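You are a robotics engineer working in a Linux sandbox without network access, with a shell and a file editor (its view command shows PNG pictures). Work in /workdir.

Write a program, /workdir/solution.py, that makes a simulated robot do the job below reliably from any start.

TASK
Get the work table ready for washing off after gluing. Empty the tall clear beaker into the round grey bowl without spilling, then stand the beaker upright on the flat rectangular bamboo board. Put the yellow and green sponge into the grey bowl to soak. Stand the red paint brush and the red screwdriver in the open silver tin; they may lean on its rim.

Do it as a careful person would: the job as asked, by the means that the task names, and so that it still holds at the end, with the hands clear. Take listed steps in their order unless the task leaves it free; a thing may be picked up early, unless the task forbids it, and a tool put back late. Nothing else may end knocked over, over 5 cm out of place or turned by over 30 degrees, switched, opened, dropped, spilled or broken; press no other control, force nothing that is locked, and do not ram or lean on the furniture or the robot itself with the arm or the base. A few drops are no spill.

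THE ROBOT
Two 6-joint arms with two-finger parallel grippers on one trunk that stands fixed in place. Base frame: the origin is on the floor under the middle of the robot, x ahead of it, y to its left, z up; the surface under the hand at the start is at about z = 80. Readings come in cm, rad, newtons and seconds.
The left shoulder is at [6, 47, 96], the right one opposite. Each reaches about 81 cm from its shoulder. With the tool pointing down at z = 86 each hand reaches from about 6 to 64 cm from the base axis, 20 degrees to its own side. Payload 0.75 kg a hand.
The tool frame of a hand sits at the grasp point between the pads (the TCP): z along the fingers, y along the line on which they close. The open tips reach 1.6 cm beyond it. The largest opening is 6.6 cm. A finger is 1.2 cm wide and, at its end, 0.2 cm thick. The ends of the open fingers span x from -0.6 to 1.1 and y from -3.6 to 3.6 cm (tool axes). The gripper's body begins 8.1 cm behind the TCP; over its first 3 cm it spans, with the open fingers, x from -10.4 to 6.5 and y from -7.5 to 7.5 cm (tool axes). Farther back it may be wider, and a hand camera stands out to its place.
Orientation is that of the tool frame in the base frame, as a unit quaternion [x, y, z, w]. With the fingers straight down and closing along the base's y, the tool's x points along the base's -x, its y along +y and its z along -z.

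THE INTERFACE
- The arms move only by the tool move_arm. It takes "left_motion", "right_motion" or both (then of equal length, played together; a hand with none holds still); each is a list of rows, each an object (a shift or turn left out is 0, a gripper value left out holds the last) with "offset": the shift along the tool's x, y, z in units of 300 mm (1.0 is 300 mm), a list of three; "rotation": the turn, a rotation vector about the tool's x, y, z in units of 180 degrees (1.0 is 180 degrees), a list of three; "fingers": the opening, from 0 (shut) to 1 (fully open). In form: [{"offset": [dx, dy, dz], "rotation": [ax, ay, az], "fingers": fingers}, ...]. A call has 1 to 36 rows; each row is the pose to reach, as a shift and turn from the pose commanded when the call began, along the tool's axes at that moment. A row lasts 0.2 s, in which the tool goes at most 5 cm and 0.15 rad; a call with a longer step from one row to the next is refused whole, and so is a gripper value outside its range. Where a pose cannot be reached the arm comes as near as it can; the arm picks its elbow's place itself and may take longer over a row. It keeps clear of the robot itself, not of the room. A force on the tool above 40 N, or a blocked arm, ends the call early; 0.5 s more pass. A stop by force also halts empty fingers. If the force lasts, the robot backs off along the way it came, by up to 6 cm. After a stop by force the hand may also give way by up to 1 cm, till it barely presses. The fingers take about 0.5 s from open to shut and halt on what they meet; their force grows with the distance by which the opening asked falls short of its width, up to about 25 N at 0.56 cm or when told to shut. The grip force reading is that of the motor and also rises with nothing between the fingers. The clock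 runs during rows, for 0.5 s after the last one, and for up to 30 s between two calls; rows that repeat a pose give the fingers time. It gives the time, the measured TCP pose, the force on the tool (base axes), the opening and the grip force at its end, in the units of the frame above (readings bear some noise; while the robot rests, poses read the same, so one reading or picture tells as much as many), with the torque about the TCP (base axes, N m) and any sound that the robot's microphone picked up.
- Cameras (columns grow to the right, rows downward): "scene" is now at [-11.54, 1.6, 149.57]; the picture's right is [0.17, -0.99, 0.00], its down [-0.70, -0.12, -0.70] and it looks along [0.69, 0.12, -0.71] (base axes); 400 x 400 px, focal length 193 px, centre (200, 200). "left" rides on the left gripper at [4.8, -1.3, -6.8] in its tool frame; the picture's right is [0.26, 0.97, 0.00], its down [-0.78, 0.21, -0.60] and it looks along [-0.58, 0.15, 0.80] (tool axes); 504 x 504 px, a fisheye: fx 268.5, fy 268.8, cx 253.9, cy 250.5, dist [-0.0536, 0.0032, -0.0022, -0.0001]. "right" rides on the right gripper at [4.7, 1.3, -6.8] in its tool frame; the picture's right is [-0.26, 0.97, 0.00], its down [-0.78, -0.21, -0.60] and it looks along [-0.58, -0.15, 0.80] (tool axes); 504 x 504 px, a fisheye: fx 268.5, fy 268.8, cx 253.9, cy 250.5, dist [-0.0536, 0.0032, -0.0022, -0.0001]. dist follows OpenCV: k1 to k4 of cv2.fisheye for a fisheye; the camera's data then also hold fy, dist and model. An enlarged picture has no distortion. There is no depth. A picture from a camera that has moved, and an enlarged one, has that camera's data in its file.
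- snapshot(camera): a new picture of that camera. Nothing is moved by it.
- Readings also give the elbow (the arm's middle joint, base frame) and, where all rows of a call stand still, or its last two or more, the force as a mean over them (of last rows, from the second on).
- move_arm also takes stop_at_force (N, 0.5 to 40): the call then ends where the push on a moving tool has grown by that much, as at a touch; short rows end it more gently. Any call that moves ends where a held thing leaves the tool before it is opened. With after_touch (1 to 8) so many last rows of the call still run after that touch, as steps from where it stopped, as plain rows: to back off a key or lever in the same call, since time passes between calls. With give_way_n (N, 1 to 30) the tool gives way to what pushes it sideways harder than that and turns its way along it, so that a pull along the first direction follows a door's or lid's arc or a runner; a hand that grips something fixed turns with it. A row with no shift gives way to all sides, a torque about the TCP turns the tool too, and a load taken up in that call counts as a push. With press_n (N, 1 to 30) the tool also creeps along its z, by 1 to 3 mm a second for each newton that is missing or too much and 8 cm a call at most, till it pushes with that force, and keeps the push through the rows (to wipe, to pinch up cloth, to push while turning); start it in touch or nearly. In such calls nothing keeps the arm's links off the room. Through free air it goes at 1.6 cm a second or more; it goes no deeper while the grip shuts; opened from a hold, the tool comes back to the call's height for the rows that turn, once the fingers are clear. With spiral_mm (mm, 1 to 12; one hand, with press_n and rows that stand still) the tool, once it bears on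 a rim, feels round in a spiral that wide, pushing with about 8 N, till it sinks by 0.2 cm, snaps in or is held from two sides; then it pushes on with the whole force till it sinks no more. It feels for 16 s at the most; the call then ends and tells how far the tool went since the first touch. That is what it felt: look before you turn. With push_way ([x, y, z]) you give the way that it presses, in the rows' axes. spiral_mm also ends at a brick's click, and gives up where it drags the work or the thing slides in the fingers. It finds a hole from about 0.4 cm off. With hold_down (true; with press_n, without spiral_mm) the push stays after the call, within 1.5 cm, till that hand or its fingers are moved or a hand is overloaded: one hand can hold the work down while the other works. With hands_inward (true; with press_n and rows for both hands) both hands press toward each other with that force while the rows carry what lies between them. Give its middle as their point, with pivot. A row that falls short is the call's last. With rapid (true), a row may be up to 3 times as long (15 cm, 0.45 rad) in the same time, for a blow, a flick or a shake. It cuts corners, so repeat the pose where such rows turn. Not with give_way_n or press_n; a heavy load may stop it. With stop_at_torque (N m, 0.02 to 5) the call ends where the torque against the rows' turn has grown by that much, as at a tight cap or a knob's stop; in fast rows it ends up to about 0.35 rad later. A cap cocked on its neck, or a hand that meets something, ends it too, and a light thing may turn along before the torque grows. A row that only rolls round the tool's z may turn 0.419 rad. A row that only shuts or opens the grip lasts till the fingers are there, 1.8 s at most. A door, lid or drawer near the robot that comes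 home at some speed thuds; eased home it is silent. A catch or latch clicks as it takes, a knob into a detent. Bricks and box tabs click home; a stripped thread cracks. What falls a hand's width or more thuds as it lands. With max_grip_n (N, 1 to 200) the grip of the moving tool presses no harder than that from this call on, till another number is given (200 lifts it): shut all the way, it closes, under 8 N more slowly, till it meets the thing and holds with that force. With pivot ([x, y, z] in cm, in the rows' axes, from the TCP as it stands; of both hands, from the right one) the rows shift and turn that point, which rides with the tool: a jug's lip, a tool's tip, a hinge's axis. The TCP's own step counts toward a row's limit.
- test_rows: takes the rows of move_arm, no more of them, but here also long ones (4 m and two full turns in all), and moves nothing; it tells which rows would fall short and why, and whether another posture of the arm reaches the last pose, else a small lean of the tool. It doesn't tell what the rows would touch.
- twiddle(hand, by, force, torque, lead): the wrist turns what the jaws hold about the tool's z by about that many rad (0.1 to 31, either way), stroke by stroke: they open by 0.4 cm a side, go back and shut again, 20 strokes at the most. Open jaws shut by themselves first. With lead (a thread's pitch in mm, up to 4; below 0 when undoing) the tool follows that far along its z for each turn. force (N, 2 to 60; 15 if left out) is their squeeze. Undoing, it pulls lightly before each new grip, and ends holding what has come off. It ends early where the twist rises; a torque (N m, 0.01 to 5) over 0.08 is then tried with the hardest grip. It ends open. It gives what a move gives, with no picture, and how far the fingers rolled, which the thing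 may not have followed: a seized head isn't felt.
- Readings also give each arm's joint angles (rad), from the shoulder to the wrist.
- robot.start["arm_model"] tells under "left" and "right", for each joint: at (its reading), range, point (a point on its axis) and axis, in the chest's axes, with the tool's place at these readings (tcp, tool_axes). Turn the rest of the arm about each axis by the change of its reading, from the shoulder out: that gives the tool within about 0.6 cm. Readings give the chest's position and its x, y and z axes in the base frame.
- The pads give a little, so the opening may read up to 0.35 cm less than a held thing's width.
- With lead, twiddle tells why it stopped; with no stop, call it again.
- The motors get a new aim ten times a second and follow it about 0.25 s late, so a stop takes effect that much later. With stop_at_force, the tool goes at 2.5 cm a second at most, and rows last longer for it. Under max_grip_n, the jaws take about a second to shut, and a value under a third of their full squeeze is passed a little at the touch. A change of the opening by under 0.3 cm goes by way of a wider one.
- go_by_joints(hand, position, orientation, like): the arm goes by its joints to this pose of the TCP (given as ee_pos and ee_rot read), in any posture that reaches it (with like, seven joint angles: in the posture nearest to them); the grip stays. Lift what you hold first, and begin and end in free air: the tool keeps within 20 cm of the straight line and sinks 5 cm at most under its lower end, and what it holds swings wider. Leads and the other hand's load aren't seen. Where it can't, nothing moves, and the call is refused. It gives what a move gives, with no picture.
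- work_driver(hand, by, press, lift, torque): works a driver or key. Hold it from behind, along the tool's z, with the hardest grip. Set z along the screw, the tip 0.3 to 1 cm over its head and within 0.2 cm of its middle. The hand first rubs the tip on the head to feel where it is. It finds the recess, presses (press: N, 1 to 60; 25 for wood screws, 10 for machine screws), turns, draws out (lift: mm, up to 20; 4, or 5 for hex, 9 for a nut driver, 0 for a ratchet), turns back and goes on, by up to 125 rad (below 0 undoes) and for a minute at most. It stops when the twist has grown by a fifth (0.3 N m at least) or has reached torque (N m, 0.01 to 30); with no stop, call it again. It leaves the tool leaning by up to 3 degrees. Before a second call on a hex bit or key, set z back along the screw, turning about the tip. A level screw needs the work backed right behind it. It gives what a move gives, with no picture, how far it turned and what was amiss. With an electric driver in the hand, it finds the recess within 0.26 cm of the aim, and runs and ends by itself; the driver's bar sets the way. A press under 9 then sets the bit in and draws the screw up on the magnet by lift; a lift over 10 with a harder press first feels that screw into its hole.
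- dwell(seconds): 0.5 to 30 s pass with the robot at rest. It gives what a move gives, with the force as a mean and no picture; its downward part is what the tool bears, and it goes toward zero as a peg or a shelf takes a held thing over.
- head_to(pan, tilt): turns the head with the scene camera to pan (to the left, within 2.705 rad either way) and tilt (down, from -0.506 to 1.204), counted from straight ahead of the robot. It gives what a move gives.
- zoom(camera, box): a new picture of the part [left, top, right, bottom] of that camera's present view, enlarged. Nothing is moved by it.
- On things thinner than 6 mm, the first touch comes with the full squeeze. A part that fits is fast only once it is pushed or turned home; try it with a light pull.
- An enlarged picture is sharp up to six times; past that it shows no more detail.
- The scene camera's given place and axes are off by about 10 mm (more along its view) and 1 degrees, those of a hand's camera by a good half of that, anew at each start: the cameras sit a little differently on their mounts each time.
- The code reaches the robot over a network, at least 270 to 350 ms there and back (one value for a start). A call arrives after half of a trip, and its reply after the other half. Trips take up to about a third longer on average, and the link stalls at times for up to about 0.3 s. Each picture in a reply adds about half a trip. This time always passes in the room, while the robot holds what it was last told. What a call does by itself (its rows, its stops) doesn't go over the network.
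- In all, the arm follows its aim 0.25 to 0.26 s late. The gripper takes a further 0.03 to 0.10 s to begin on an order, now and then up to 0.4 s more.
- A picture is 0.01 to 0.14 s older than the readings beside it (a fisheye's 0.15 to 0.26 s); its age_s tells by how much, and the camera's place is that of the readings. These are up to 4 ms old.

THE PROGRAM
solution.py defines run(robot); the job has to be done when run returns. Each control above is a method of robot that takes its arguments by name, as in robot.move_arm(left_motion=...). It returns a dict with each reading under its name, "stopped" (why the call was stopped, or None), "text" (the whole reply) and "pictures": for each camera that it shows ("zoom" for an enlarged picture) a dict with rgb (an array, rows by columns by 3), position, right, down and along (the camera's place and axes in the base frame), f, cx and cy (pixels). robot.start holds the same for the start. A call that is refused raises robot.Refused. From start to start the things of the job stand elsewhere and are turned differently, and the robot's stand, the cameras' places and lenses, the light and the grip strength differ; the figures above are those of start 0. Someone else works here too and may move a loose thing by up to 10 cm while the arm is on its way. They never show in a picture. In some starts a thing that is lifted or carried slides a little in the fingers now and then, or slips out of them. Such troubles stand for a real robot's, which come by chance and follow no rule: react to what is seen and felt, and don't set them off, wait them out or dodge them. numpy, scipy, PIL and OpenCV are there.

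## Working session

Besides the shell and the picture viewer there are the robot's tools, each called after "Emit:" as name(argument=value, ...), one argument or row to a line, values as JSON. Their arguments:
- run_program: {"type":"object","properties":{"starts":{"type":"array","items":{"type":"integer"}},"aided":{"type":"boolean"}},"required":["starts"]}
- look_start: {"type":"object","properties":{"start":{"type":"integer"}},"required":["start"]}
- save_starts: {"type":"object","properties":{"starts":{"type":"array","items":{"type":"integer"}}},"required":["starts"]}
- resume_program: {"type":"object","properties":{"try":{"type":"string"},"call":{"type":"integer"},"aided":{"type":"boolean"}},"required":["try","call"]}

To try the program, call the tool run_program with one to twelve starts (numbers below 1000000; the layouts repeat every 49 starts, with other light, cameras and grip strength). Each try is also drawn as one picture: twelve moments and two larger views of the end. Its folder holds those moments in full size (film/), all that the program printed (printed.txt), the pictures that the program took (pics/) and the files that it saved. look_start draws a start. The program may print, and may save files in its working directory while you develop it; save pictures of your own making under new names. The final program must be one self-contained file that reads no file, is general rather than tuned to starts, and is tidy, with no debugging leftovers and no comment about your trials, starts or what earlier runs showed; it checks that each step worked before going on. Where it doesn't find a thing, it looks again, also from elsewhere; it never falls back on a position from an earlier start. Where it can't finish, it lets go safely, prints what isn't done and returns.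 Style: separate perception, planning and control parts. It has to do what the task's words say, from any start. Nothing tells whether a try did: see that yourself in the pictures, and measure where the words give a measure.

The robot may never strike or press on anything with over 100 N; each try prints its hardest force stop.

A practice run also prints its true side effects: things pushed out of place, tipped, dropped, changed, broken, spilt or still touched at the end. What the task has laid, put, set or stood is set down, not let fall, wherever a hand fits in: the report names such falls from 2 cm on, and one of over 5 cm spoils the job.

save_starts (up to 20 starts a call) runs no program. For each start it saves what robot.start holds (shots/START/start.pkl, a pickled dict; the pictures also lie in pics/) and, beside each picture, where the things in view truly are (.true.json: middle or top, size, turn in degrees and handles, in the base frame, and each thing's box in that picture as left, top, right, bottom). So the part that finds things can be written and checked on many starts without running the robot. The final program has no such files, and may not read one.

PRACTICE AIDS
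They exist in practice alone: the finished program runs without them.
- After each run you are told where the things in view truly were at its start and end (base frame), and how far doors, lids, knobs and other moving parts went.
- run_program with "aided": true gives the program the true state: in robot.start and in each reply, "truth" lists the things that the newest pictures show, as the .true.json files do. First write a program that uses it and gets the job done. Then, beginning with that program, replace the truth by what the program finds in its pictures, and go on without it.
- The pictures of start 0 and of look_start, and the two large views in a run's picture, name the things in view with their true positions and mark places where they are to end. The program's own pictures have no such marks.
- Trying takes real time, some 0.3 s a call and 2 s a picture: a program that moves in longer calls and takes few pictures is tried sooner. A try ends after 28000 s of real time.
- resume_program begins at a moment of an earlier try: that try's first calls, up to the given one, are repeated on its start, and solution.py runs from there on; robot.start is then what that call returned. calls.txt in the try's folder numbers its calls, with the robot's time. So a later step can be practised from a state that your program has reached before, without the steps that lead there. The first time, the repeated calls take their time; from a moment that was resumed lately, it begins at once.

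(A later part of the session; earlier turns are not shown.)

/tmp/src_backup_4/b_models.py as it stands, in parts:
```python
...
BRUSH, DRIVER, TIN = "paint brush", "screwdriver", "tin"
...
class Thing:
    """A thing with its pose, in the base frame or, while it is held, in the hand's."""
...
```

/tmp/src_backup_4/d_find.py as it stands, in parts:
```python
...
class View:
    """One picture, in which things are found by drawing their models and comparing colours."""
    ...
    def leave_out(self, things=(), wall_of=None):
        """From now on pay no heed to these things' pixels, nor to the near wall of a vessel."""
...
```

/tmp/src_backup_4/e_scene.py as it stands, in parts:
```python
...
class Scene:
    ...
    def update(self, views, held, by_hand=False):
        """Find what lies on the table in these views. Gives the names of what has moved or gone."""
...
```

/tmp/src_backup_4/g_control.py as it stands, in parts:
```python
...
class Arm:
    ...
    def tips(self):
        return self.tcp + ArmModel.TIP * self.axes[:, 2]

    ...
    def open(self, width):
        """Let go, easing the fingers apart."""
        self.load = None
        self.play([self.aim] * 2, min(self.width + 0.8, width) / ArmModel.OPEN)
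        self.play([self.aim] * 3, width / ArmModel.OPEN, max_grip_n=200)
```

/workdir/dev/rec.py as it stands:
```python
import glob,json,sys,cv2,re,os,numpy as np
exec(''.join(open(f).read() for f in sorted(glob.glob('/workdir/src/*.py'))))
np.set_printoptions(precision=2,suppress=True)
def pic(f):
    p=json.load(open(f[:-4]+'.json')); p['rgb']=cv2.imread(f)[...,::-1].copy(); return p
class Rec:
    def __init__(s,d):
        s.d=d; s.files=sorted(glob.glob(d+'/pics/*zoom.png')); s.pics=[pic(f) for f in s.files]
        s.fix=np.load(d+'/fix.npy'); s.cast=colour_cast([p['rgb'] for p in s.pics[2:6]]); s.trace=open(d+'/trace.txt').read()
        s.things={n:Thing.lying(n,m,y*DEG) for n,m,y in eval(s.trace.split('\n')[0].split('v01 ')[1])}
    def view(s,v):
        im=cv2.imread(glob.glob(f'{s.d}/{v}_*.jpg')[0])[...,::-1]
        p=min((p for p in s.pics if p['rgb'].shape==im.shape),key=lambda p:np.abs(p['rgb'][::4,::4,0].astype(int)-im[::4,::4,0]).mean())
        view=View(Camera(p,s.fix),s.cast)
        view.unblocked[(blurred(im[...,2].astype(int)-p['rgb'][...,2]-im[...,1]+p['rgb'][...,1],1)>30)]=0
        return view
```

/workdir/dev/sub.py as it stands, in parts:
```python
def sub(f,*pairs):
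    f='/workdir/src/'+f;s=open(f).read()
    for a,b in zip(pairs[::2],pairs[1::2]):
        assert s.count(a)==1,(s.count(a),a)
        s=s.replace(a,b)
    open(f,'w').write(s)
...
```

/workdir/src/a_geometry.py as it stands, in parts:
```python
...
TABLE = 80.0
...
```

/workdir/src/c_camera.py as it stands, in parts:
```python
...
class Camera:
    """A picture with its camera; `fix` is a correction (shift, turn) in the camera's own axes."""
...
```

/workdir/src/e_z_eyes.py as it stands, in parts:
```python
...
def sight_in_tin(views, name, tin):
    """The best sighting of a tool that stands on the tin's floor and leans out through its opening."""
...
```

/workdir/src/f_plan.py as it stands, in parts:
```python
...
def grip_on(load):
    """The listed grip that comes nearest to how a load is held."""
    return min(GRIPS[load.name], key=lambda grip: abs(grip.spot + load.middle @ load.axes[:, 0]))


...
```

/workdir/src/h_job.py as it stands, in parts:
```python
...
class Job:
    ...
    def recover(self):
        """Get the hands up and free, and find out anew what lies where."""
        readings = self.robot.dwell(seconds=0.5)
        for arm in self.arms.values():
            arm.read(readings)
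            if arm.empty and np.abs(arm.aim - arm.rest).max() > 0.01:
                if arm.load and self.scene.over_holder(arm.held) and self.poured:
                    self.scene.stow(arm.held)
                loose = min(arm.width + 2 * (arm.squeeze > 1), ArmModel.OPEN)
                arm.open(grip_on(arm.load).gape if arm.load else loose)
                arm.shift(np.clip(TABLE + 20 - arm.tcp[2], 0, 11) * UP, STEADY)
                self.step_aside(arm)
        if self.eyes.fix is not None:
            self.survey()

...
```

View /workdir/pics/a.png

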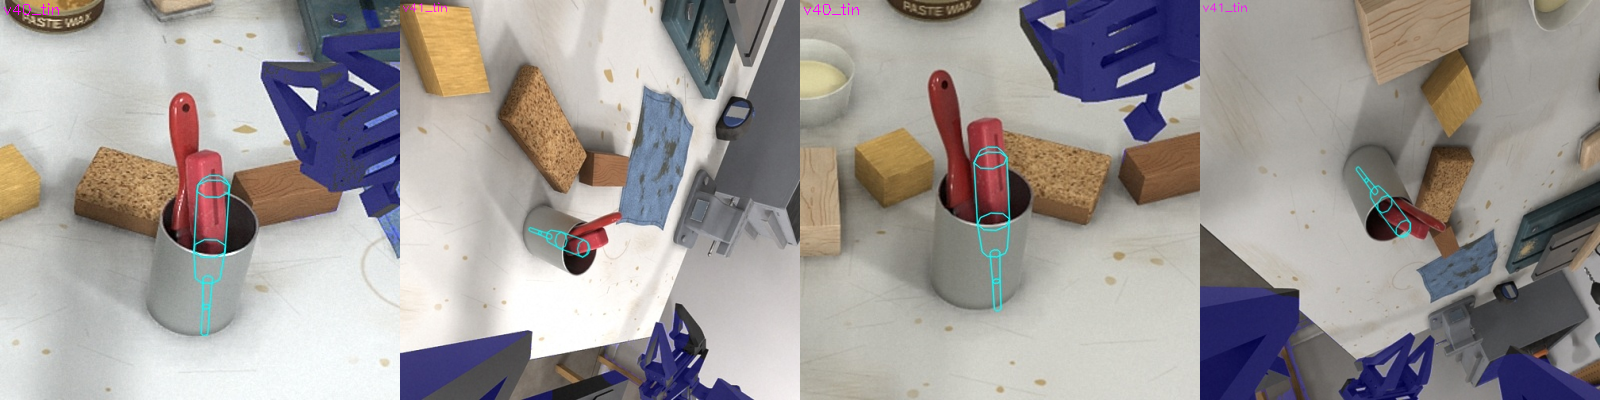

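```bash
cd /workdir/dev; grep -l "pkz" *.py | tr '\n' ' '; cat > t41.py <<'EOF'
from rec import *
import pickle,gzip
from multiprocessing import Pool
def load(f):
    d=pickle.load(gzip.open(f)); vs=[]
    for cd,cast,ub,co in d['views']:
        c=Camera.__new__(Camera); c.__dict__.update(cd); v=View(c,cast); v.unblocked=ub; v.counted=co; vs.append(v)
    return d,vs,Thing(*d['tin'])
def one(r):
    fs=sorted(glob.glob(r+'/d*_tin.pkz')); out=r[8:]
    seen_driver=False
    for i,f in enumerate(fs):
        d,vs,tin=load(f)
        if i==0 or (d['name']==DRIVER and not seen_driver):
            a=sight_in_tin(vs,d['name'],tin)
            for v in vs: v.leave_out([],wall_of=tin)
            b=sight_in_tin(vs,DRIVER,tin); c=sight_in_tin(vs[:1],DRIVER,tin)
            out+=f" | {d['name'][:5]} {a.match:.2f}/{a.seen:.2f} drv-unmasked {b.match:.2f}/{b.seen:.2f} head {c.match:.2f}"
            seen_driver|=d['name']==DRIVER
    return out
if __name__=='__main__':
    print('\n'.join(Pool(2).map(one,sorted(glob.glob('../runs/054_*')+glob.glob('../runs/050_*')),1)))
EOF
time python3 t41.py
```

```text
trace.py 050_start2044 | paint 0.84/0.54 drv-unmasked 0.20/0.67 head 0.26 | screw 0.86/0.49 drv-unmasked 0.74/0.72 head 0.74
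050_start2049 | paint 0.84/0.52 drv-unmasked 0.20/0.66 head 0.24 | screw 0.79/0.53 drv-unmasked 0.72/0.73 head 0.79
050_start3001 | paint 0.86/0.53 drv-unmasked 0.20/0.71 head 0.30 | screw 0.79/0.51 drv-unmasked 0.73/0.72 head 0.76
050_start3002 | paint 0.74/0.59 drv-unmasked 0.18/0.73 head 0.16 | screw 0.82/0.71 drv-unmasked 0.80/0.79 head 0.80
050_start3003 | paint 0.83/0.56 drv-unmasked 0.19/0.68 head 0.23 | screw 0.83/0.58 drv-unmasked 0.73/0.74 head 0.78
050_start3004 | paint 0.81/0.62 drv-unmasked 0.19/0.70 head 0.26 | screw 0.84/0.36 drv-unmasked 0.77/0.72 head 0.76
050_start3005
050_start3006 | paint 0.81/0.58 drv-unmasked 0.22/0.72 head 0.23 | screw 0.80/0.56 drv-unmasked 0.71/0.81 head 0.78
050_start3007 | paint 0.81/0.54 drv-unmasked 0.22/0.69 head 0.33 | screw 0.74/0.45 drv-unmasked 0.66/0.74 head 0.72
050_start3008 | paint 0.80/0.55 drv-unmasked 0.20/0.67 head 0.25 | screw 0.75/0.56 drv-unmasked 0.67/0.76 head 0.75
050_start3009 | paint 0.75/0.56 drv-unmasked 0.19/0.72 head 0.25 | screw 0.86/0.51 drv-unmasked 0.78/0.75 head 0.79
050_start3010 | paint 0.83/0.52 drv-unmasked 0.27/0.71 head 0.32 | screw 0.71/0.39 drv-unmasked 0.67/0.69 head 0.75
054_start3011 | paint 0.86/0.56 drv-unmasked 0.21/0.69 head 0.29 | screw 0.46/0.46 drv-unmasked 0.44/0.73 head 0.73
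054_start3012 | paint 0.86/0.54 drv-unmasked 0.21/0.70 head 0.30 | screw 0.54/0.49 drv-unmasked 0.47/0.68 head 0.74
054_start3013 | paint 0.82/0.58 drv-unmasked 0.20/0.69 head 0.25 | screw 0.91/0.57 drv-unmasked 0.71/0.78 head 0.71
054_start3014 | paint 0.76/0.69 drv-unmasked 0.25/0.72 head 0.26 | screw 0.88/0.41 drv-unmasked 0.78/0.84 head 0.82
054_start3015 | paint 0.84/0.53 drv-unmasked 0.22/0.72 head 0.32 | screw 0.83/0.43 drv-unmasked 0.78/0.70 head 0.80
054_start3016 | paint 0.84/0.52 drv-unmasked 0.20/0.66 head 0.26 | screw 0.71/0.57 drv-unmasked 0.63/0.75 head 0.72
054_start3017 | paint 0.81/0.53 drv-unmasked 0.23/0.56 head 0.28 | screw 0.77/0.53 drv-unmasked 0.69/0.73 head 0.73
054_start3018 | paint 0.86/0.54 drv-unmasked 0.21/0.68 head 0.32 | screw 0.78/0.45 drv-unmasked 0.71/0.72 head 0.78
054_start3019 | paint 0.80/0.54 drv-unmasked 0.20/0.67 head 0.25 | screw 0.85/0.56 drv-unmasked 0.72/0.74 head 0.73
054_start3020 | paint 0.86/0.56 drv-unmasked 0.23/0.72 head 0.32 | screw 0.83/0.40 drv-unmasked 0.79/0.71 head 0.79
054_start3021 | paint 0.82/0.53 drv-unmasked 0.20/0.66 head 0.26 | screw 0.68/0.57 drv-unmasked 0.58/0.75 head 0.72
054_start3022 | paint 0.77/0.53 drv-unmasked 0.18/0.66 head 0.25 | screw 0.62/0.57 drv-unmasked 0.58/0.77 head 0.74
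real	0m44.242s
user	1m23.752s
sys	0m0.341s
```

```bash
cd /workdir/dev; cat > t42.py <<'EOF'
from t41 import *
for r in sorted(glob.glob('../runs/054_*')):
    out=r[8:]
    for f in sorted(glob.glob(r+'/d*_tin.pkz')):
        d,vs,tin=load(f); a=sight_in_tin(vs[:1],d['name'],tin); out+=f" | {d['name'][:5]} {a.match:.2f}/{a.seen:.2f}"
    print(out)
EOF
python3 t42.py; grep -n -B6 -A6 STOP ../runs/054_start3014/trace.txt | sed 's/  */ /g' | cut -c1-170
```

```text
054_start3011 | paint 0.93/0.53 | screw 0.94/0.30 | paint 0.73/0.47
054_start3012 | paint 0.94/0.53 | screw 0.90/0.60 | paint 0.83/0.50
054_start3013 | paint 0.88/0.57 | screw 0.91/0.57 | paint 0.70/0.55
054_start3014 | paint 0.92/0.54 | screw 0.86/0.21 | paint 0.87/0.32
054_start3015 | paint 0.92/0.54 | screw 0.85/0.31 | paint 0.86/0.30
054_start3016 | paint 0.90/0.54 | screw 0.90/0.57 | paint 0.79/0.53
054_start3017 | paint 0.90/0.53 | screw 0.91/0.44 | paint 0.77/0.50
054_start3018 | paint 0.91/0.53 | screw 0.89/0.20 | paint 0.74/0.43
054_start3019 | paint 0.90/0.55 | screw 0.94/0.50 | paint 0.79/0.51
054_start3020 | paint 0.91/0.53 | screw 0.86/0.13 | paint 0.84/0.32
054_start3021 | paint 0.90/0.55 | screw 0.91/0.59 | paint 0.78/0.54
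054_start3022 | paint 0.93/0.54 | screw 0.89/0.38 | paint 0.84/0.48
84- m r 165.7 ease_off<touch_down<pick_up [37.5 -3.2 81.7] err [-0.16 -0.07 0.1 ] F [-10. -13. 8.] w 4.3 0.1 sp 54.1 
85-touch 81.79 None
86- m r 167.8 grip<pick_up<take [37.5 -3.2 81.7] err [-0.2 0.08 0.03] F [-10. -14. 5.] w 0.0 17.1 sp 54.2 
87- m r 169.0 grip<pick_up<take [37.5 -3.2 81.7] err [-0.19 0.08 0.03] F [-10. -13. 5.] w 0.0 17.2 sp 54.2 
88-TROUBLE the fingers shut without the paint brush between them
89- m r 171.8 open<recover [37.5 -3.2 81.7] err [-0.23 -0.08 -0. ] F [-4. -5. 10.] w 0.7 0.1 sp 54.1 
90: m r 172.8 open<recover [37.5 -3.2 81.7] err [-0.2 -0.32 0.14] F [ 7. 12. 1.] w 3.26 0.2 sp 54.2 STOP stopped in row 1 (right hand): the force on the tool passed 
91- m r 175.3 open<recover [37.5 -3.2 81.7] err [-0.04 0.03 0.14] F [-12. -17. 1.] w 4.36 0.1 sp 54.2 
92- m r 178.0 move<shift<recover [36.7 -4.2 92.7] err [0.2 0.01 0.38] F [-1. -3. -9.] w 4.36 0.0 sp 55.2 
93- m r 183.5 move<travel<step_aside [ 24. -40. 114.] err [0.08 0.22 0.05] F [10. 6. 9.] w 6.56 0.1 sp 42.7 
94-look look<survey<recover v24 [('paint brush', [48.9, -9.3, 80.6], -16)]
95-PICK paint brush right cost 0.7 lean [-0. 0.]
96- m r 192.1 move<travel<pick_up [42.8 -9.2 92.7] err [-0.12 -0.01 0.03] F [-17. -17. -3.] w 4.36 0.1 sp 55.2 
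```

```bash
cd /workdir/dev; python3 - <<'EOF'
from sub import *
sub('h_job.py','''                arm.open(grip_on(arm.load).gape if arm.load else loose)
''','''                scraping = arm.width < 0.1 and arm.tips[2] < TABLE + 1.5
                arm.open(0.0 if scraping else grip_on(arm.load).gape if arm.load else loose)
''')
EOF
cd ..; python3 dev/t22.py 9 11 13 23 24 34 44 0; ./build.sh
```

```text
9 [55. 20.]  l(24,0)4.5 s56.0 > l(24,0)0.8 s55.0 gap 1.3 z 83.4 q5 1.8 4s
11 [55. 20.]  l(30,0)4.3 s55.0 > l(30,0)1.2 s54.4 gap 1.0 z 83.5 q5 -1.7 6s
13 [60. 25.]  l(30,0)4.3 s55.2 > l(30,0)1.3 s54.5 gap 1.0 z 83.5 q5 -1.9 4s
23 [60. 20.]  l(-24,0)4.1 s55.9 > l(-24,0)0.6 s55.0 gap 1.3 z 83.4 q5 -0.0 6s
24 [55. 25.]  l(-18,0)2.3 s55.0 > l(-18,0)0.4 s51.5 gap 1.6 z 83.3 q5 -0.0 1s
34 [60. 10.] HH l(-24,0)5.8 s53.9 > l(-32,0)2.8 s55.4 gap 0.6 z 83.5 q5 -0.0 60s
44 [60. 20.]  l(-24,0)3.4 s55.8 > l(-24,0)0.6 s55.0 gap 1.3 z 83.4 q5 0.0 1s
0 [55. 30.]  l(0,0)0.3 s47.2 > l(0,0)0.2 s55.0 gap 1.7 z 82.9 q5 -0.0 0s

1918 solution.py
```

Emit:
run_program(
  starts=[3023,3047,3049,3051,3061,3062,3033,3024,3025,3026,3027,3028],
)

```text
start 3023: the program ran to its end; ended at 461 s after 191 calls; force stops 0; side effects: none; picture: runs/056_start3023/film.png
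truly, at the start (base frame, cm): tall plastic beaker middle [38.8, 1.1, 86.0], turned 96.0 degrees; grey water bowl middle [60.0, 10.0, 83.0], turned -90.0 degrees; bamboo panel middle [50.3, 29.5, 80.9], turned -30.0 degrees; sponge middle [54.9, -4.4, 81.6]; paint brush middle [42.1, -18.6, 80.6], turned 1.0 degrees; brush tin middle [57.6, -31.3, 84.2], turned 131.0 degrees; grey sander stand middle [76.7, 161.6, 37.5], turned -90.0 degrees; red screwdriver middle [41.9, -38.5, 81.1], turned 170.0 degrees
truly, at the end (base frame, cm): tall plastic beaker middle [50.3, 29.7, 87.9], turned -15.0 degrees; grey water bowl middle [60.1, 10.5, 83.0], turned -91.0 degrees; bamboo panel middle [50.3, 29.5, 80.9], turned -30.0 degrees; sponge middle [60.8, 10.2, 82.0]; paint brush middle [60.1, -31.0, 87.6], turned -176.0 degrees; brush tin middle [57.9, -31.2, 84.2], turned 131.0 degrees; red screwdriver middle [57.2, -29.9, 86.6], turned -149.0 degrees; long trigger clamp release button middle [31.3, 56.7, 108.1], slid to -0.0 (shut 0.0, open 0.5); long trigger clamp jaw middle [31.3, 62.9, 107.8], slid to 44.48 (shut 0.0, open 61.0); front parallel clamp handle middle [36.3, 52.7, 84.4], turned to 0.0 degrees (shut -2880.0, open 2880.0); side parallel clamp jaw middle [27.0, 62.4, 88.6], slid to 62.63 (shut 0.0, open 66.0); short trigger clamp middle [28.4, 71.6, 84.3], turned -54.0 degrees; side parallel clamp handle middle [17.2, 66.8, 88.7], turned to -0.0 degrees (shut -2880.0, open 2880.0); front parallel clamp jaw middle [32.0, 62.6, 84.4], slid to 44.49 (shut 0.0, open 60.0)
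truly, parts that move: long trigger clamp release button slides from 0 (shut) to 5 (open) mm: -0 at the start, -0 to -0 on the way, -0 at the end; long trigger clamp jaw slides from 0 (shut) to 610 (open) mm: 444.8 at the start, 444.8 to 444.8 on the way, 444.8 at the end; side parallel clamp release button slides from 0 (shut) to 5 (open) mm: -0 at the start, -0 to -0 on the way, -0 at the end; front parallel clamp handle turns from -2880 (shut) to 2880 (open) degrees: 0 at the start, 0 to 0 on the way, 0 at the end; side parallel clamp jaw slides from 0 (shut) to 660 (open) mm: 626.3 at the start, 626.3 to 626.3 on the way, 626.3 at the end; front parallel clamp release button slides from 0 (shut) to 5 (open) mm: -0 at the start, -0 to -0 on the way, -0 at the end; side parallel clamp handle turns from -2880 (shut) to 2880 (open) degrees: -0 at the start, -0 to -0 on the way, -0 at the end; green trigger clamp jaw slides from 0 (shut) to 150 (open) mm: 120 at the start, 120 to 120 on the way, 120 at the end
The job is done.

start 3047: the program ran to its end; ended at 352 s after 172 calls; force stops 0; side effects: spilled 5 ml or g; something was spilt; picture: runs/056_start3047/film.png
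truly, at the start (base frame, cm): tall plastic beaker middle [37.5, 9.1, 86.0], turned 120.0 degrees; grey water bowl middle [55.0, 20.0, 83.0], turned -90.0 degrees; bamboo panel middle [36.4, 36.9, 80.9], turned 92.0 degrees; sponge middle [50.0, 5.7, 81.6]; paint brush middle [39.2, -17.7, 80.6], turned -122.0 degrees; brush tin middle [51.0, -17.6, 84.2], turned -166.0 degrees; grey sander stand middle [71.8, 171.6, 37.5], turned -90.0 degrees; red screwdriver middle [47.6, -33.9, 81.1], turned 19.0 degrees; short walnut brace middle [65.0, -32.0, 81.5], turned -74.0 degrees; blue shop rag middle [70.1, -49.3, 80.1], its own corners [[58.3, -40.7, 80.1], [60.9, -60.0, 80.1], [80.4, -57.5, 80.2], [77.9, -38.3, 80.2]], 100% lying open
truly, at the end (base frame, cm): tall plastic beaker middle [36.7, 36.9, 87.9], turned 96.0 degrees; grey water bowl middle [54.9, 19.9, 83.0], turned -90.0 degrees; bamboo panel middle [36.4, 36.9, 80.9], turned 92.0 degrees; sponge middle [55.3, 20.5, 82.0]; paint brush middle [53.4, -16.4, 87.6], turned -153.0 degrees; brush tin middle [51.5, -17.4, 84.2], turned -166.0 degrees; grey sander stand middle [71.8, 171.6, 37.5], turned -90.0 degrees; red screwdriver middle [50.8, -17.3, 86.7], turned -142.0 degrees; long trigger clamp release button middle [26.4, 66.6, 108.1], slid to -0.0 (shut 0.0, open 0.5); long trigger clamp jaw middle [26.4, 72.8, 107.8], slid to 44.48 (shut 0.0, open 61.0); front parallel clamp handle middle [31.4, 62.6, 84.4], turned to 0.0 degrees (shut -2880.0, open 2880.0); side parallel clamp jaw middle [22.1, 72.3, 88.6], slid to 62.63 (shut 0.0, open 66.0)
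truly, parts that move: long trigger clamp jaw slides from 0 (shut) to 610 (open) mm: 444.8 at the start, 444.8 to 444.8 on the way, 444.8 at the end; front parallel clamp handle turns from -2880 (shut) to 2880 (open) degrees: 0 at the start, 0 to 0 on the way, 0 at the end; front parallel clamp release button slides from 0 (shut) to 5 (open) mm: -0 at the start, -0 to -0 on the way, -0 at the end; side parallel clamp release button slides from 0 (shut) to 5 (open) mm: -0 at the start, -0 to -0 on the way, -0 at the end; side parallel clamp jaw slides from 0 (shut) to 660 (open) mm: 626.3 at the start, 626.3 to 626.3 on the way, 626.3 at the end; long trigger clamp release button slides from 0 (shut) to 5 (open) mm: -0 at the start, -0 to -0 on the way, -0 at the end; green trigger clamp jaw slides from 0 (shut) to 150 (open) mm: 120 at the start, 120 to 120 on the way, 120 at the end; green trigger clamp trigger turns from 0 (shut) to 22 (open) degrees: -0 at the start, -0 to -0 on the way, -0 at the end
The job is done.

start 3049: the program ran to its end; ended at 361 s after 172 calls; force stops 0; side effects: none; picture: runs/056_start3049/film.png
truly, at the start (base frame, cm): tall plastic beaker middle [34.5, 15.1, 86.0], turned 37.0 degrees; grey water bowl middle [55.0, 20.0, 83.0], turned -90.0 degrees; bamboo panel middle [50.3, 39.8, 80.9], turned 99.0 degrees; sponge middle [48.3, -0.7, 81.6]; paint brush middle [42.9, -18.5, 80.6], turned -82.0 degrees; brush tin middle [53.9, -14.0, 84.2], turned -170.0 degrees; red screwdriver middle [51.2, -30.3, 81.1], turned 64.0 degrees; short walnut brace middle [65.0, -32.0, 81.5], turned -74.0 degrees; blue shop rag middle [70.1, -49.3, 80.1], its own corners [[58.3, -40.7, 80.1], [60.9, -60.0, 80.1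], [80.4, -57.5, 80.2], [77.9, -38.3, 80.2]], 100% lying open
truly, at the end (base frame, cm): tall plastic beaker middle [50.4, 39.4, 87.9], turned 88.0 degrees; grey water bowl middle [55.0, 20.0, 83.0], turned -90.0 degrees; bamboo panel middle [50.3, 39.8, 80.9], turned 99.0 degrees; sponge middle [54.6, 19.5, 82.0]; paint brush middle [56.0, -11.6, 87.7], turned -128.0 degrees; brush tin middle [54.7, -13.5, 84.2], turned -166.0 degrees; red screwdriver middle [55.3, -14.7, 86.5], turned -167.0 degrees; front parallel clamp handle middle [31.3, 62.7, 84.4], turned to 0.0 degrees (shut -2880.0, open 2880.0); side parallel clamp jaw middle [22.0, 72.3, 88.6], slid to 62.63 (shut 0.0, open 66.0)
truly, parts that move: long trigger clamp jaw slides from 0 (shut) to 610 (open) mm: 444.8 at the start, 444.8 to 444.8 on the way, 444.8 at the end; front parallel clamp handle turns from -2880 (shut) to 2880 (open) degrees: 0 at the start, 0 to 0 on the way, 0 at the end; front parallel clamp release button slides from 0 (shut) to 5 (open) mm: -0 at the start, -0 to -0 on the way, -0 at the end; side parallel clamp release button slides from 0 (shut) to 5 (open) mm: -0 at the start, -0 to -0 on the way, -0 at the end; side parallel clamp jaw slides from 0 (shut) to 660 (open) mm: 626.3 at the start, 626.3 to 626.3 on the way, 626.3 at the end; green trigger clamp jaw slides from 0 (shut) to 150 (open) mm: 120 at the start, 120 to 120 on the way, 120 at the end; green trigger clamp trigger turns from 0 (shut) to 22 (open) degrees: -0 at the start, -0 to -0 on the way, -0 at the end; green trigger clamp release button slides from 0 (shut) to 5 (open) mm: -0 at the start, -0 to -0 on the way, -0 at the end
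The job is done.

start 3051: the program ran to its end; ended at 326 s after 173 calls; force stops 0; side effects: none; picture: runs/056_start3051/film.png
truly, at the start (base frame, cm): tall plastic beaker middle [41.3, 20.2, 86.0], turned 127.0 degrees; grey water bowl middle [60.0, 25.0, 83.0], turned -90.0 degrees; bamboo panel middle [54.2, 42.9, 80.9], turned -7.0 degrees; sponge middle [52.5, 3.1, 81.6]; paint brush middle [43.0, 2.1, 80.6], turned -91.0 degrees; brush tin middle [54.4, -14.4, 84.2], turned -155.0 degrees; red screwdriver middle [45.2, -29.4, 81.1], turned -177.0 degrees
truly, at the end (base frame, cm): tall plastic beaker middle [53.7, 43.4, 87.9], turned -173.0 degrees; grey water bowl middle [59.8, 25.4, 83.0], turned -90.0 degrees; bamboo panel middle [54.2, 42.9, 80.9], turned -7.0 degrees; sponge middle [60.5, 25.8, 82.0]; paint brush middle [54.6, -11.8, 87.7], turned -73.0 degrees; brush tin middle [55.2, -14.1, 84.2], turned -167.0 degrees; grey sander stand middle [76.7, 176.6, 37.5], turned -90.0 degrees; red screwdriver middle [56.1, -14.7, 86.5], turned -137.0 degrees
truly, parts that move: long trigger clamp trigger turns from 0 (shut) to 22 (open) degrees: -0 at the start, -0 to -0 on the way, -0 at the end; long trigger clamp jaw slides from 0 (shut) to 610 (open) mm: 444.8 at the start, 444.8 to 444.8 on the way, 444.8 at the end; green trigger clamp jaw slides from 0 (shut) to 150 (open) mm: 120 at the start, 120 to 120 on the way, 120 at the end; green trigger clamp trigger turns from 0 (shut) to 22 (open) degrees: -0 at the start, -0 to -0 on the way, -0 at the end; green trigger clamp release button slides from 0 (shut) to 5 (open) mm: -0 at the start, -0 to -0 on the way, -0 at the end; front parallel clamp handle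 turns from -2880 (shut) to 2880 (open) degrees: 0 at the start, 0 to 0 on the way, 0 at the end; front parallel clamp release button slides from 0 (shut) to 5 (open) mm: -0 at the start, -0 to -0 on the way, -0 at the end
The job is done.

start 3061: the program ran to its end; ended at 318 s after 170 calls; force stops 0; side effects: none; picture: runs/056_start3061/film.png
truly, at the start (base frame, cm): tall plastic beaker middle [38.8, 15.9, 86.0], turned -91.0 degrees; grey water bowl middle [60.0, 20.0, 83.0], turned -90.0 degrees; bamboo panel middle [43.8, 39.6, 80.9], turned 177.0 degrees; sponge middle [45.8, 2.6, 81.6]; paint brush middle [45.4, -19.1, 80.6], turned 39.0 degrees; brush tin middle [58.0, -14.0, 84.2], turned -90.0 degrees; red screwdriver middle [39.3, -33.0, 81.1], turned -135.0 degrees
truly, at the end (base frame, cm): tall plastic beaker middle [43.9, 37.9, 87.9], turned -46.0 degrees; grey water bowl middle [60.0, 20.0, 83.0], turned -90.0 degrees; bamboo panel middle [43.8, 39.6, 80.9], turned 177.0 degrees; sponge middle [60.6, 20.0, 82.0]; paint brush middle [61.1, -12.1, 87.9], turned -146.0 degrees; brush tin middle [59.0, -13.3, 84.2], turned -89.0 degrees; grey sander stand middle [76.7, 171.6, 37.5], turned -90.0 degrees; red screwdriver middle [59.2, -13.9, 86.6], turned -153.0 degrees; front parallel clamp handle middle [36.3, 62.7, 84.4], turned to 0.0 degrees (shut -2880.0, open 2880.0); side parallel clamp jaw middle [27.0, 72.4, 88.6], slid to 62.63 (shut 0.0, open 66.0)
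truly, parts that move: long trigger clamp jaw slides from 0 (shut) to 610 (open) mm: 444.8 at the start, 444.8 to 444.8 on the way, 444.8 at the end; front parallel clamp handle turns from -2880 (shut) to 2880 (open) degrees: 0 at the start, 0 to 0 on the way, 0 at the end; side parallel clamp release button slides from 0 (shut) to 5 (open) mm: -0 at the start, -0 to -0 on the way, -0 at the end; front parallel clamp release button slides from 0 (shut) to 5 (open) mm: -0 at the start, -0 to -0 on the way, -0 at the end; side parallel clamp jaw slides from 0 (shut) to 660 (open) mm: 626.3 at the start, 626.3 to 626.3 on the way, 626.3 at the end; green trigger clamp jaw slides from 0 (shut) to 150 (open) mm: 120 at the start, 120 to 120 on the way, 120 at the end; green trigger clamp trigger turns from 0 (shut) to 22 (open) degrees: -0 at the start, -0 to -0 on the way, -0 at the end; green trigger clamp release button slides from 0 (shut) to 5 (open) mm: -0 at the start, -0 to -0 on the way, -0 at the end
The job is done.

start 3062: the program ran to its end; ended at 326 s after 175 calls; force stops 0; side effects: none; picture: runs/056_start3062/film.png
truly, at the start (base frame, cm): tall plastic beaker middle [35.1, 18.8, 86.0], turned 68.0 degrees; grey water bowl middle [55.0, 25.0, 83.0], turned -90.0 degrees; bamboo panel middle [35.4, 36.3, 80.9], turned 88.0 degrees; sponge middle [49.9, 8.5, 81.6]; paint brush middle [46.2, -17.3, 80.6], turned 11.0 degrees; brush tin middle [45.6, -7.4, 84.2], turned -140.0 degrees; red screwdriver middle [54.6, -36.1, 81.1], turned -71.0 degrees; maple glue block middle [62.0, 5.0, 81.6], turned 0.0 degrees
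truly, at the end (base frame, cm): tall plastic beaker middle [35.0, 35.5, 87.9], turned 99.0 degrees; grey water bowl middle [55.0, 25.0, 83.0], turned -90.0 degrees; bamboo panel middle [35.4, 36.3, 80.9], turned 88.0 degrees; sponge middle [55.7, 25.6, 82.0]; paint brush middle [47.4, -4.7, 87.7], turned -123.0 degrees; brush tin middle [46.2, -6.6, 84.2], turned -138.0 degrees; red screwdriver middle [47.1, -7.6, 86.6], turned -149.0 degrees; front parallel clamp handle middle [31.3, 67.7, 84.4], turned to 0.0 degrees (shut -2880.0, open 2880.0)
truly, parts that move: front parallel clamp handle turns from -2880 (shut) to 2880 (open) degrees: 0 at the start, 0 to 0 on the way, 0 at the end; green trigger clamp jaw slides from 0 (shut) to 150 (open) mm: 120 at the start, 120 to 120 on the way, 120 at the end; green trigger clamp trigger turns from 0 (shut) to 22 (open) degrees: -0 at the start, -0 to -0 on the way, -0 at the end; green trigger clamp release button slides from 0 (shut) to 5 (open) mm: -0 at the start, -0 to -0 on the way, -0 at the end; front parallel clamp release button slides from 0 (shut) to 5 (open) mm: -0 at the start, -0 to -0 on the way, -0 at the end; front parallel clamp jaw slides from 0 (shut) to 600 (open) mm: 444.9 at the start, 444.9 to 444.9 on the way, 444.9 at the end; vice jaw slides from 0 (shut) to 80 (open) mm: -0 at the start, -0 to -0 on the way, -0 at the end
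The job is done.

start 3033: the program ran to its end; ended at 337 s after 173 calls; force stops 0; side effects: none; picture: runs/056_start3033/film.png
truly, at the start (base frame, cm): tall plastic beaker middle [42.2, 12.3, 86.0], turned -19.0 degrees; grey water bowl middle [60.0, 20.0, 83.0], turned -90.0 degrees; bamboo panel middle [49.3, 38.3, 80.9], turned -15.0 degrees; sponge middle [46.8, -0.9, 81.6]; paint brush middle [42.3, -17.8, 80.6], turned -163.0 degrees; brush tin middle [57.3, -20.2, 84.2], turned 29.0 degrees; grey sander stand middle [76.7, 171.6, 37.5], turned -90.0 degrees; red screwdriver middle [53.9, -33.1, 81.1], turned 41.0 degrees
truly, at the end (base frame, cm): tall plastic beaker middle [49.5, 38.7, 87.9], turned 88.0 degrees; grey water bowl middle [60.0, 20.0, 83.0], turned -90.0 degrees; bamboo panel middle [49.3, 38.3, 80.9], turned -15.0 degrees; sponge middle [60.8, 21.1, 83.0]; paint brush middle [59.8, -18.6, 87.7], turned -146.0 degrees; brush tin middle [57.9, -19.9, 84.2], turned 29.0 degrees; grey sander stand middle [76.7, 171.6, 37.5], turned -90.0 degrees; red screwdriver middle [57.5, -20.0, 86.7], turned -148.0 degrees; long trigger clamp release button middle [31.3, 66.7, 108.1], slid to -0.0 (shut 0.0, open 0.5); long trigger clamp jaw middle [31.3, 72.9, 107.8], slid to 44.48 (shut 0.0, open 61.0); front parallel clamp handle middle [36.3, 62.7, 84.4], turned to 0.0 degrees (shut -2880.0, open 2880.0); side parallel clamp jaw middle [27.0, 72.4, 88.6], slid to 62.63 (shut 0.0, open 66.0)
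truly, parts that move: long trigger clamp release button slides from 0 (shut) to 5 (open) mm: -0 at the start, -0 to -0 on the way, -0 at the end; long trigger clamp trigger turns from 0 (shut) to 22 (open) degrees: -0 at the start, -0 to -0 on the way, -0 at the end; long trigger clamp jaw slides from 0 (shut) to 610 (open) mm: 444.8 at the start, 444.8 to 444.8 on the way, 444.8 at the end; front parallel clamp handle turns from -2880 (shut) to 2880 (open) degrees: 0 at the start, 0 to 0 on the way, 0 at the end; side parallel clamp release button slides from 0 (shut) to 5 (open) mm: -0 at the start, -0 to -0 on the way, -0 at the end; front parallel clamp release button slides from 0 (shut) to 5 (open) mm: -0 at the start, -0 to -0 on the way, -0 at the end; side parallel clamp jaw slides from 0 (shut) to 660 (open) mm: 626.3 at the start, 626.3 to 626.3 on the way, 626.3 at the end; green trigger clamp jaw slides from 0 (shut) to 150 (open) mm: 120 at the start, 120 to 120 on the way, 120 at the end
The job is done.

start 3024: the program ran to its end; ended at 319 s after 170 calls; force stops 0; side effects: none; picture: runs/056_start3024/film.png
truly, at the start (base frame, cm): tall plastic beaker middle [34.4, 24.8, 86.0], turned 12.0 degrees; grey water bowl middle [55.0, 30.0, 83.0], turned -90.0 degrees; bamboo panel middle [37.6, 49.7, 80.9], turned 90.0 degrees; sponge middle [49.9, 7.3, 81.6]; paint brush middle [35.7, -2.2, 80.6], turned -38.0 degrees; brush tin middle [49.8, -13.9, 84.2], turned -55.0 degrees; red screwdriver middle [34.9, -21.2, 81.1], turned -148.0 degrees
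truly, at the end (base frame, cm): tall plastic beaker middle [37.9, 49.4, 87.9], turned 42.0 degrees; grey water bowl middle [55.0, 30.0, 83.0], turned -90.0 degrees; bamboo panel middle [37.6, 49.7, 80.9], turned 90.0 degrees; sponge middle [55.7, 29.8, 82.0]; paint brush middle [52.2, -12.1, 87.9], turned -141.0 degrees; brush tin middle [50.2, -13.6, 84.2], turned -55.0 degrees; red screwdriver middle [50.2, -13.7, 86.6], turned -143.0 degrees
truly, parts that move: long trigger clamp trigger turns from 0 (shut) to 22 (open) degrees: -0 at the start, -0 to -0 on the way, -0 at the end; green trigger clamp jaw slides from 0 (shut) to 150 (open) mm: 120 at the start, 120 to 120 on the way, 120 at the end; green trigger clamp trigger turns from 0 (shut) to 22 (open) degrees: -0 at the start, -0 to -0 on the way, -0 at the end; green trigger clamp release button slides from 0 (shut) to 5 (open) mm: -0 at the start, -0 to -0 on the way, -0 at the end; front parallel clamp handle turns from -2880 (shut) to 2880 (open) degrees: 0 at the start, 0 to 0 on the way, 0 at the end; front parallel clamp release button slides from 0 (shut) to 5 (open) mm: -0 at the start, -0 to -0 on the way, -0 at the end; long trigger clamp jaw slides from 0 (shut) to 610 (open) mm: 444.8 at the start, 444.8 to 444.8 on the way, 444.8 at the end; front parallel clamp jaw slides from 0 (shut) to 600 (open) mm: 444.9 at the start, 444.9 to 444.9 on the way, 444.9 at the end
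The job is done.

start 3025: the program ran to its end; ended at 320 s after 169 calls; force stops 0; side effects: none; picture: runs/056_start3025/film.png
truly, at the start (base frame, cm): tall plastic beaker middle [35.6, 26.5, 86.0], turned -145.0 degrees; grey water bowl middle [55.0, 30.0, 83.0], turned -90.0 degrees; bamboo panel middle [37.4, 47.7, 80.9], turned 89.0 degrees; sponge middle [47.0, 9.2, 81.6]; paint brush middle [34.1, -0.5, 80.6], turned -85.0 degrees; brush tin middle [49.1, -7.8, 84.2], turned 116.0 degrees; red screwdriver middle [35.4, -16.4, 81.1], turned -143.0 degrees
truly, at the end (base frame, cm): tall plastic beaker middle [37.6, 47.6, 87.9], turned -112.0 degrees; grey water bowl middle [55.0, 30.0, 83.0], turned -90.0 degrees; bamboo panel middle [37.4, 47.7, 80.9], turned 89.0 degrees; sponge middle [54.7, 28.9, 82.0]; paint brush middle [51.6, -10.1, 87.7], turned 142.0 degrees; brush tin middle [49.9, -8.7, 84.2], turned 124.0 degrees; grey sander stand middle [71.7, 181.6, 37.5], turned -90.0 degrees; red screwdriver middle [49.6, -7.6, 86.5], turned -158.0 degrees
truly, parts that move: long trigger clamp release button slides from 0 (shut) to 5 (open) mm: -0 at the start, -0 to -0 on the way, -0 at the end; green trigger clamp jaw slides from 0 (shut) to 150 (open) mm: 120 at the start, 120 to 120 on the way, 120 at the end; green trigger clamp trigger turns from 0 (shut) to 22 (open) degrees: -0 at the start, -0 to -0 on the way, -0 at the end; green trigger clamp release button slides from 0 (shut) to 5 (open) mm: -0 at the start, -0 to -0 on the way, -0 at the end; front parallel clamp handle turns from -2880 (shut) to 2880 (open) degrees: 0 at the start, 0 to 0 on the way, 0 at the end; front parallel clamp release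 button slides from 0 (shut) to 5 (open) mm: -0 at the start, -0 to -0 on the way, -0 at the end; long trigger clamp jaw slides from 0 (shut) to 610 (open) mm: 444.8 at the start, 444.8 to 444.8 on the way, 444.8 at the end; front parallel clamp jaw slides from 0 (shut) to 600 (open) mm: 444.9 at the start, 444.9 to 444.9 on the way, 444.9 at the end
The job is done.

start 3026: the program ran to its end; ended at 390 s after 203 calls; force stops 0; side effects: none; picture: runs/056_start3026/film.png
truly, at the start (base frame, cm): tall plastic beaker middle [40.6, 29.7, 86.0], turned 93.0 degrees; grey water bowl middle [55.0, 30.0, 83.0], turned -90.0 degrees; bamboo panel middle [47.2, 49.4, 80.9], turned -92.0 degrees; sponge middle [50.9, 17.4, 81.6]; paint brush middle [46.1, 4.7, 80.6], turned 2.0 degrees; brush tin middle [53.4, -11.3, 84.2], turned 14.0 degrees; grey sander stand middle [71.7, 181.6, 37.5], turned -90.0 degrees; red screwdriver middle [41.8, -11.1, 81.1], turned -127.0 degrees; maple glue block middle [62.0, 10.0, 81.6], turned 0.0 degrees
truly, at the end (base frame, cm): tall plastic beaker middle [47.3, 48.6, 87.9], turned 122.0 degrees; grey water bowl middle [55.2, 30.2, 83.0], turned -89.0 degrees; bamboo panel middle [47.2, 49.4, 80.9], turned -92.0 degrees; sponge middle [54.7, 29.8, 82.0]; paint brush middle [55.6, -11.4, 87.8], turned 158.0 degrees; brush tin middle [53.4, -10.6, 84.2], turned 28.0 degrees; red screwdriver middle [52.7, -9.8, 86.5], turned -126.0 degrees
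truly, parts that move: long trigger clamp trigger turns from 0 (shut) to 22 (open) degrees: -0 at the start, -0 to -0 on the way, -0 at the end; green trigger clamp jaw slides from 0 (shut) to 150 (open) mm: 120 at the start, 120 to 120 on the way, 120 at the end; green trigger clamp trigger turns from 0 (shut) to 22 (open) degrees: -0 at the start, -0 to -0 on the way, -0 at the end; green trigger clamp release button slides from 0 (shut) to 5 (open) mm: -0 at the start, -0 to -0 on the way, -0 at the end; front parallel clamp handle turns from -2880 (shut) to 2880 (open) degrees: 0 at the start, 0 to 0 on the way, 0 at the end; front parallel clamp release button slides from 0 (shut) to 5 (open) mm: -0 at the start, -0 to -0 on the way, -0 at the end
Trouble: the paint brush is no longer between the fingers.
The job is done.

start 3027: the program ran to its end; ended at 362 s after 183 calls; force stops 0; side effects: none; picture: runs/056_start3027/film.png
truly, at the start (base frame, cm): tall plastic beaker middle [37.2, 15.3, 86.0], turned -82.0 degrees; grey water bowl middle [55.0, 20.0, 83.0], turned -90.0 degrees; bamboo panel middle [44.9, 39.3, 80.9], turned 14.0 degrees; sponge middle [51.9, -2.6, 81.6]; paint brush middle [37.7, -8.0, 80.6], turned -112.0 degrees; brush tin middle [51.8, -17.2, 84.2], turned 153.0 degrees; grey sander stand middle [71.8, 171.6, 37.5], turned -90.0 degrees; red screwdriver middle [48.8, -29.2, 81.1], turned -16.0 degrees; short walnut brace middle [65.0, -32.0, 81.5], turned -74.0 degrees; blue shop rag middle [70.1, -49.3, 80.1], its own corners [[58.3, -40.7, 80.1], [60.9, -60.0, 80.1], [80.4, -57.5, 80.2], [77.9, -38.3, 80.2]], 100% lying open
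truly, at the end (base frame, cm): tall plastic beaker middle [44.9, 38.6, 87.9], turned -46.0 degrees; grey water bowl middle [55.0, 20.0, 83.0], turned -90.0 degrees; bamboo panel middle [44.9, 39.3, 80.9], turned 14.0 degrees; sponge middle [55.4, 19.8, 82.0]; paint brush middle [54.2, -15.3, 88.0], turned -140.0 degrees; brush tin middle [52.2, -16.9, 84.2], turned 154.0 degrees; red screwdriver middle [52.4, -17.2, 86.5], turned -148.0 degrees; front parallel clamp handle middle [31.6, 62.5, 84.4], turned to 0.0 degrees (shut -2880.0, open 2880.0); side parallel clamp jaw middle [22.2, 72.1, 88.6], slid to 62.63 (shut 0.0, open 66.0)
truly, parts that move: long trigger clamp jaw slides from 0 (shut) to 610 (open) mm: 444.8 at the start, 444.8 to 444.8 on the way, 444.8 at the end; front parallel clamp handle turns from -2880 (shut) to 2880 (open) degrees: 0 at the start, 0 to 0 on the way, 0 at the end; front parallel clamp release button slides from 0 (shut) to 5 (open) mm: -0 at the start, -0 to -0 on the way, -0 at the end; side parallel clamp release button slides from 0 (shut) to 5 (open) mm: -0 at the start, -0 to -0 on the way, -0 at the end; side parallel clamp jaw slides from 0 (shut) to 660 (open) mm: 626.3 at the start, 626.3 to 626.3 on the way, 626.3 at the end; green trigger clamp jaw slides from 0 (shut) to 150 (open) mm: 120 at the start, 120 to 120 on the way, 120 at the end; green trigger clamp trigger turns from 0 (shut) to 22 (open) degrees: -0 at the start, -0 to -0 on the way, -0 at the end; green trigger clamp release button slides from 0 (shut) to 5 (open) mm: -0 at the start, -0 to -0 on the way, -0 at the end
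The job is done.

start 3028: the program ran to its end; ended at 353 s after 184 calls; force stops 0; side effects: none; picture: runs/056_start3028/film.png
truly, at the start (base frame, cm): tall plastic beaker middle [45.1, 11.5, 86.0], turned 109.0 degrees; grey water bowl middle [60.0, 25.0, 83.0], turned -90.0 degrees; bamboo panel middle [47.9, 42.0, 80.9], turned -3.0 degrees; sponge middle [56.0, 4.9, 81.6]; paint brush middle [44.0, -20.6, 80.6], turned 151.0 degrees; brush tin middle [46.4, -2.3, 84.2], turned -156.0 degrees; grey sander stand middle [76.7, 176.6, 37.5], turned -90.0 degrees; red screwdriver middle [56.3, -18.1, 81.1], turned -100.0 degrees
truly, at the end (base frame, cm): tall plastic beaker middle [48.0, 42.4, 87.9], turned 31.0 degrees; grey water bowl middle [60.0, 25.0, 83.0], turned -90.0 degrees; bamboo panel middle [47.9, 42.0, 80.9], turned -3.0 degrees; sponge middle [60.6, 24.8, 82.0]; paint brush middle [48.6, 0.3, 88.0], turned -130.0 degrees; brush tin middle [47.0, -1.5, 84.2], turned -156.0 degrees; grey sander stand middle [76.7, 176.6, 37.5], turned -90.0 degrees; red screwdriver middle [47.0, -1.7, 86.5], turned -132.0 degrees; long trigger clamp jaw middle [31.3, 77.9, 107.8], slid to 44.48 (shut 0.0, open 61.0); front parallel clamp handle middle [36.3, 67.7, 84.4], turned to 0.0 degrees (shut -2880.0, open 2880.0)
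truly, parts that move: long trigger clamp release button slides from 0 (shut) to 5 (open) mm: -0 at the start, -0 to -0 on the way, -0 at the end; long trigger clamp trigger turns from 0 (shut) to 22 (open) degrees: -0 at the start, -0 to -0 on the way, -0 at the end; long trigger clamp jaw slides from 0 (shut) to 610 (open) mm: 444.8 at the start, 444.8 to 444.8 on the way, 444.8 at the end; front parallel clamp handle turns from -2880 (shut) to 2880 (open) degrees: 0 at the start, 0 to 0 on the way, 0 at the end; green trigger clamp jaw slides from 0 (shut) to 150 (open) mm: 120 at the start, 120 to 120 on the way, 120 at the end; green trigger clamp trigger turns from 0 (shut) to 22 (open) degrees: -0 at the start, -0 to -0 on the way, -0 at the end; green trigger clamp release button slides from 0 (shut) to 5 (open) mm: -0 at the start, -0 to -0 on the way, -0 at the end; front parallel clamp release button slides from 0 (shut) to 5 (open) mm: -0 at the start, -0 to -0 on the way, -0 at the end
The job is done.
```

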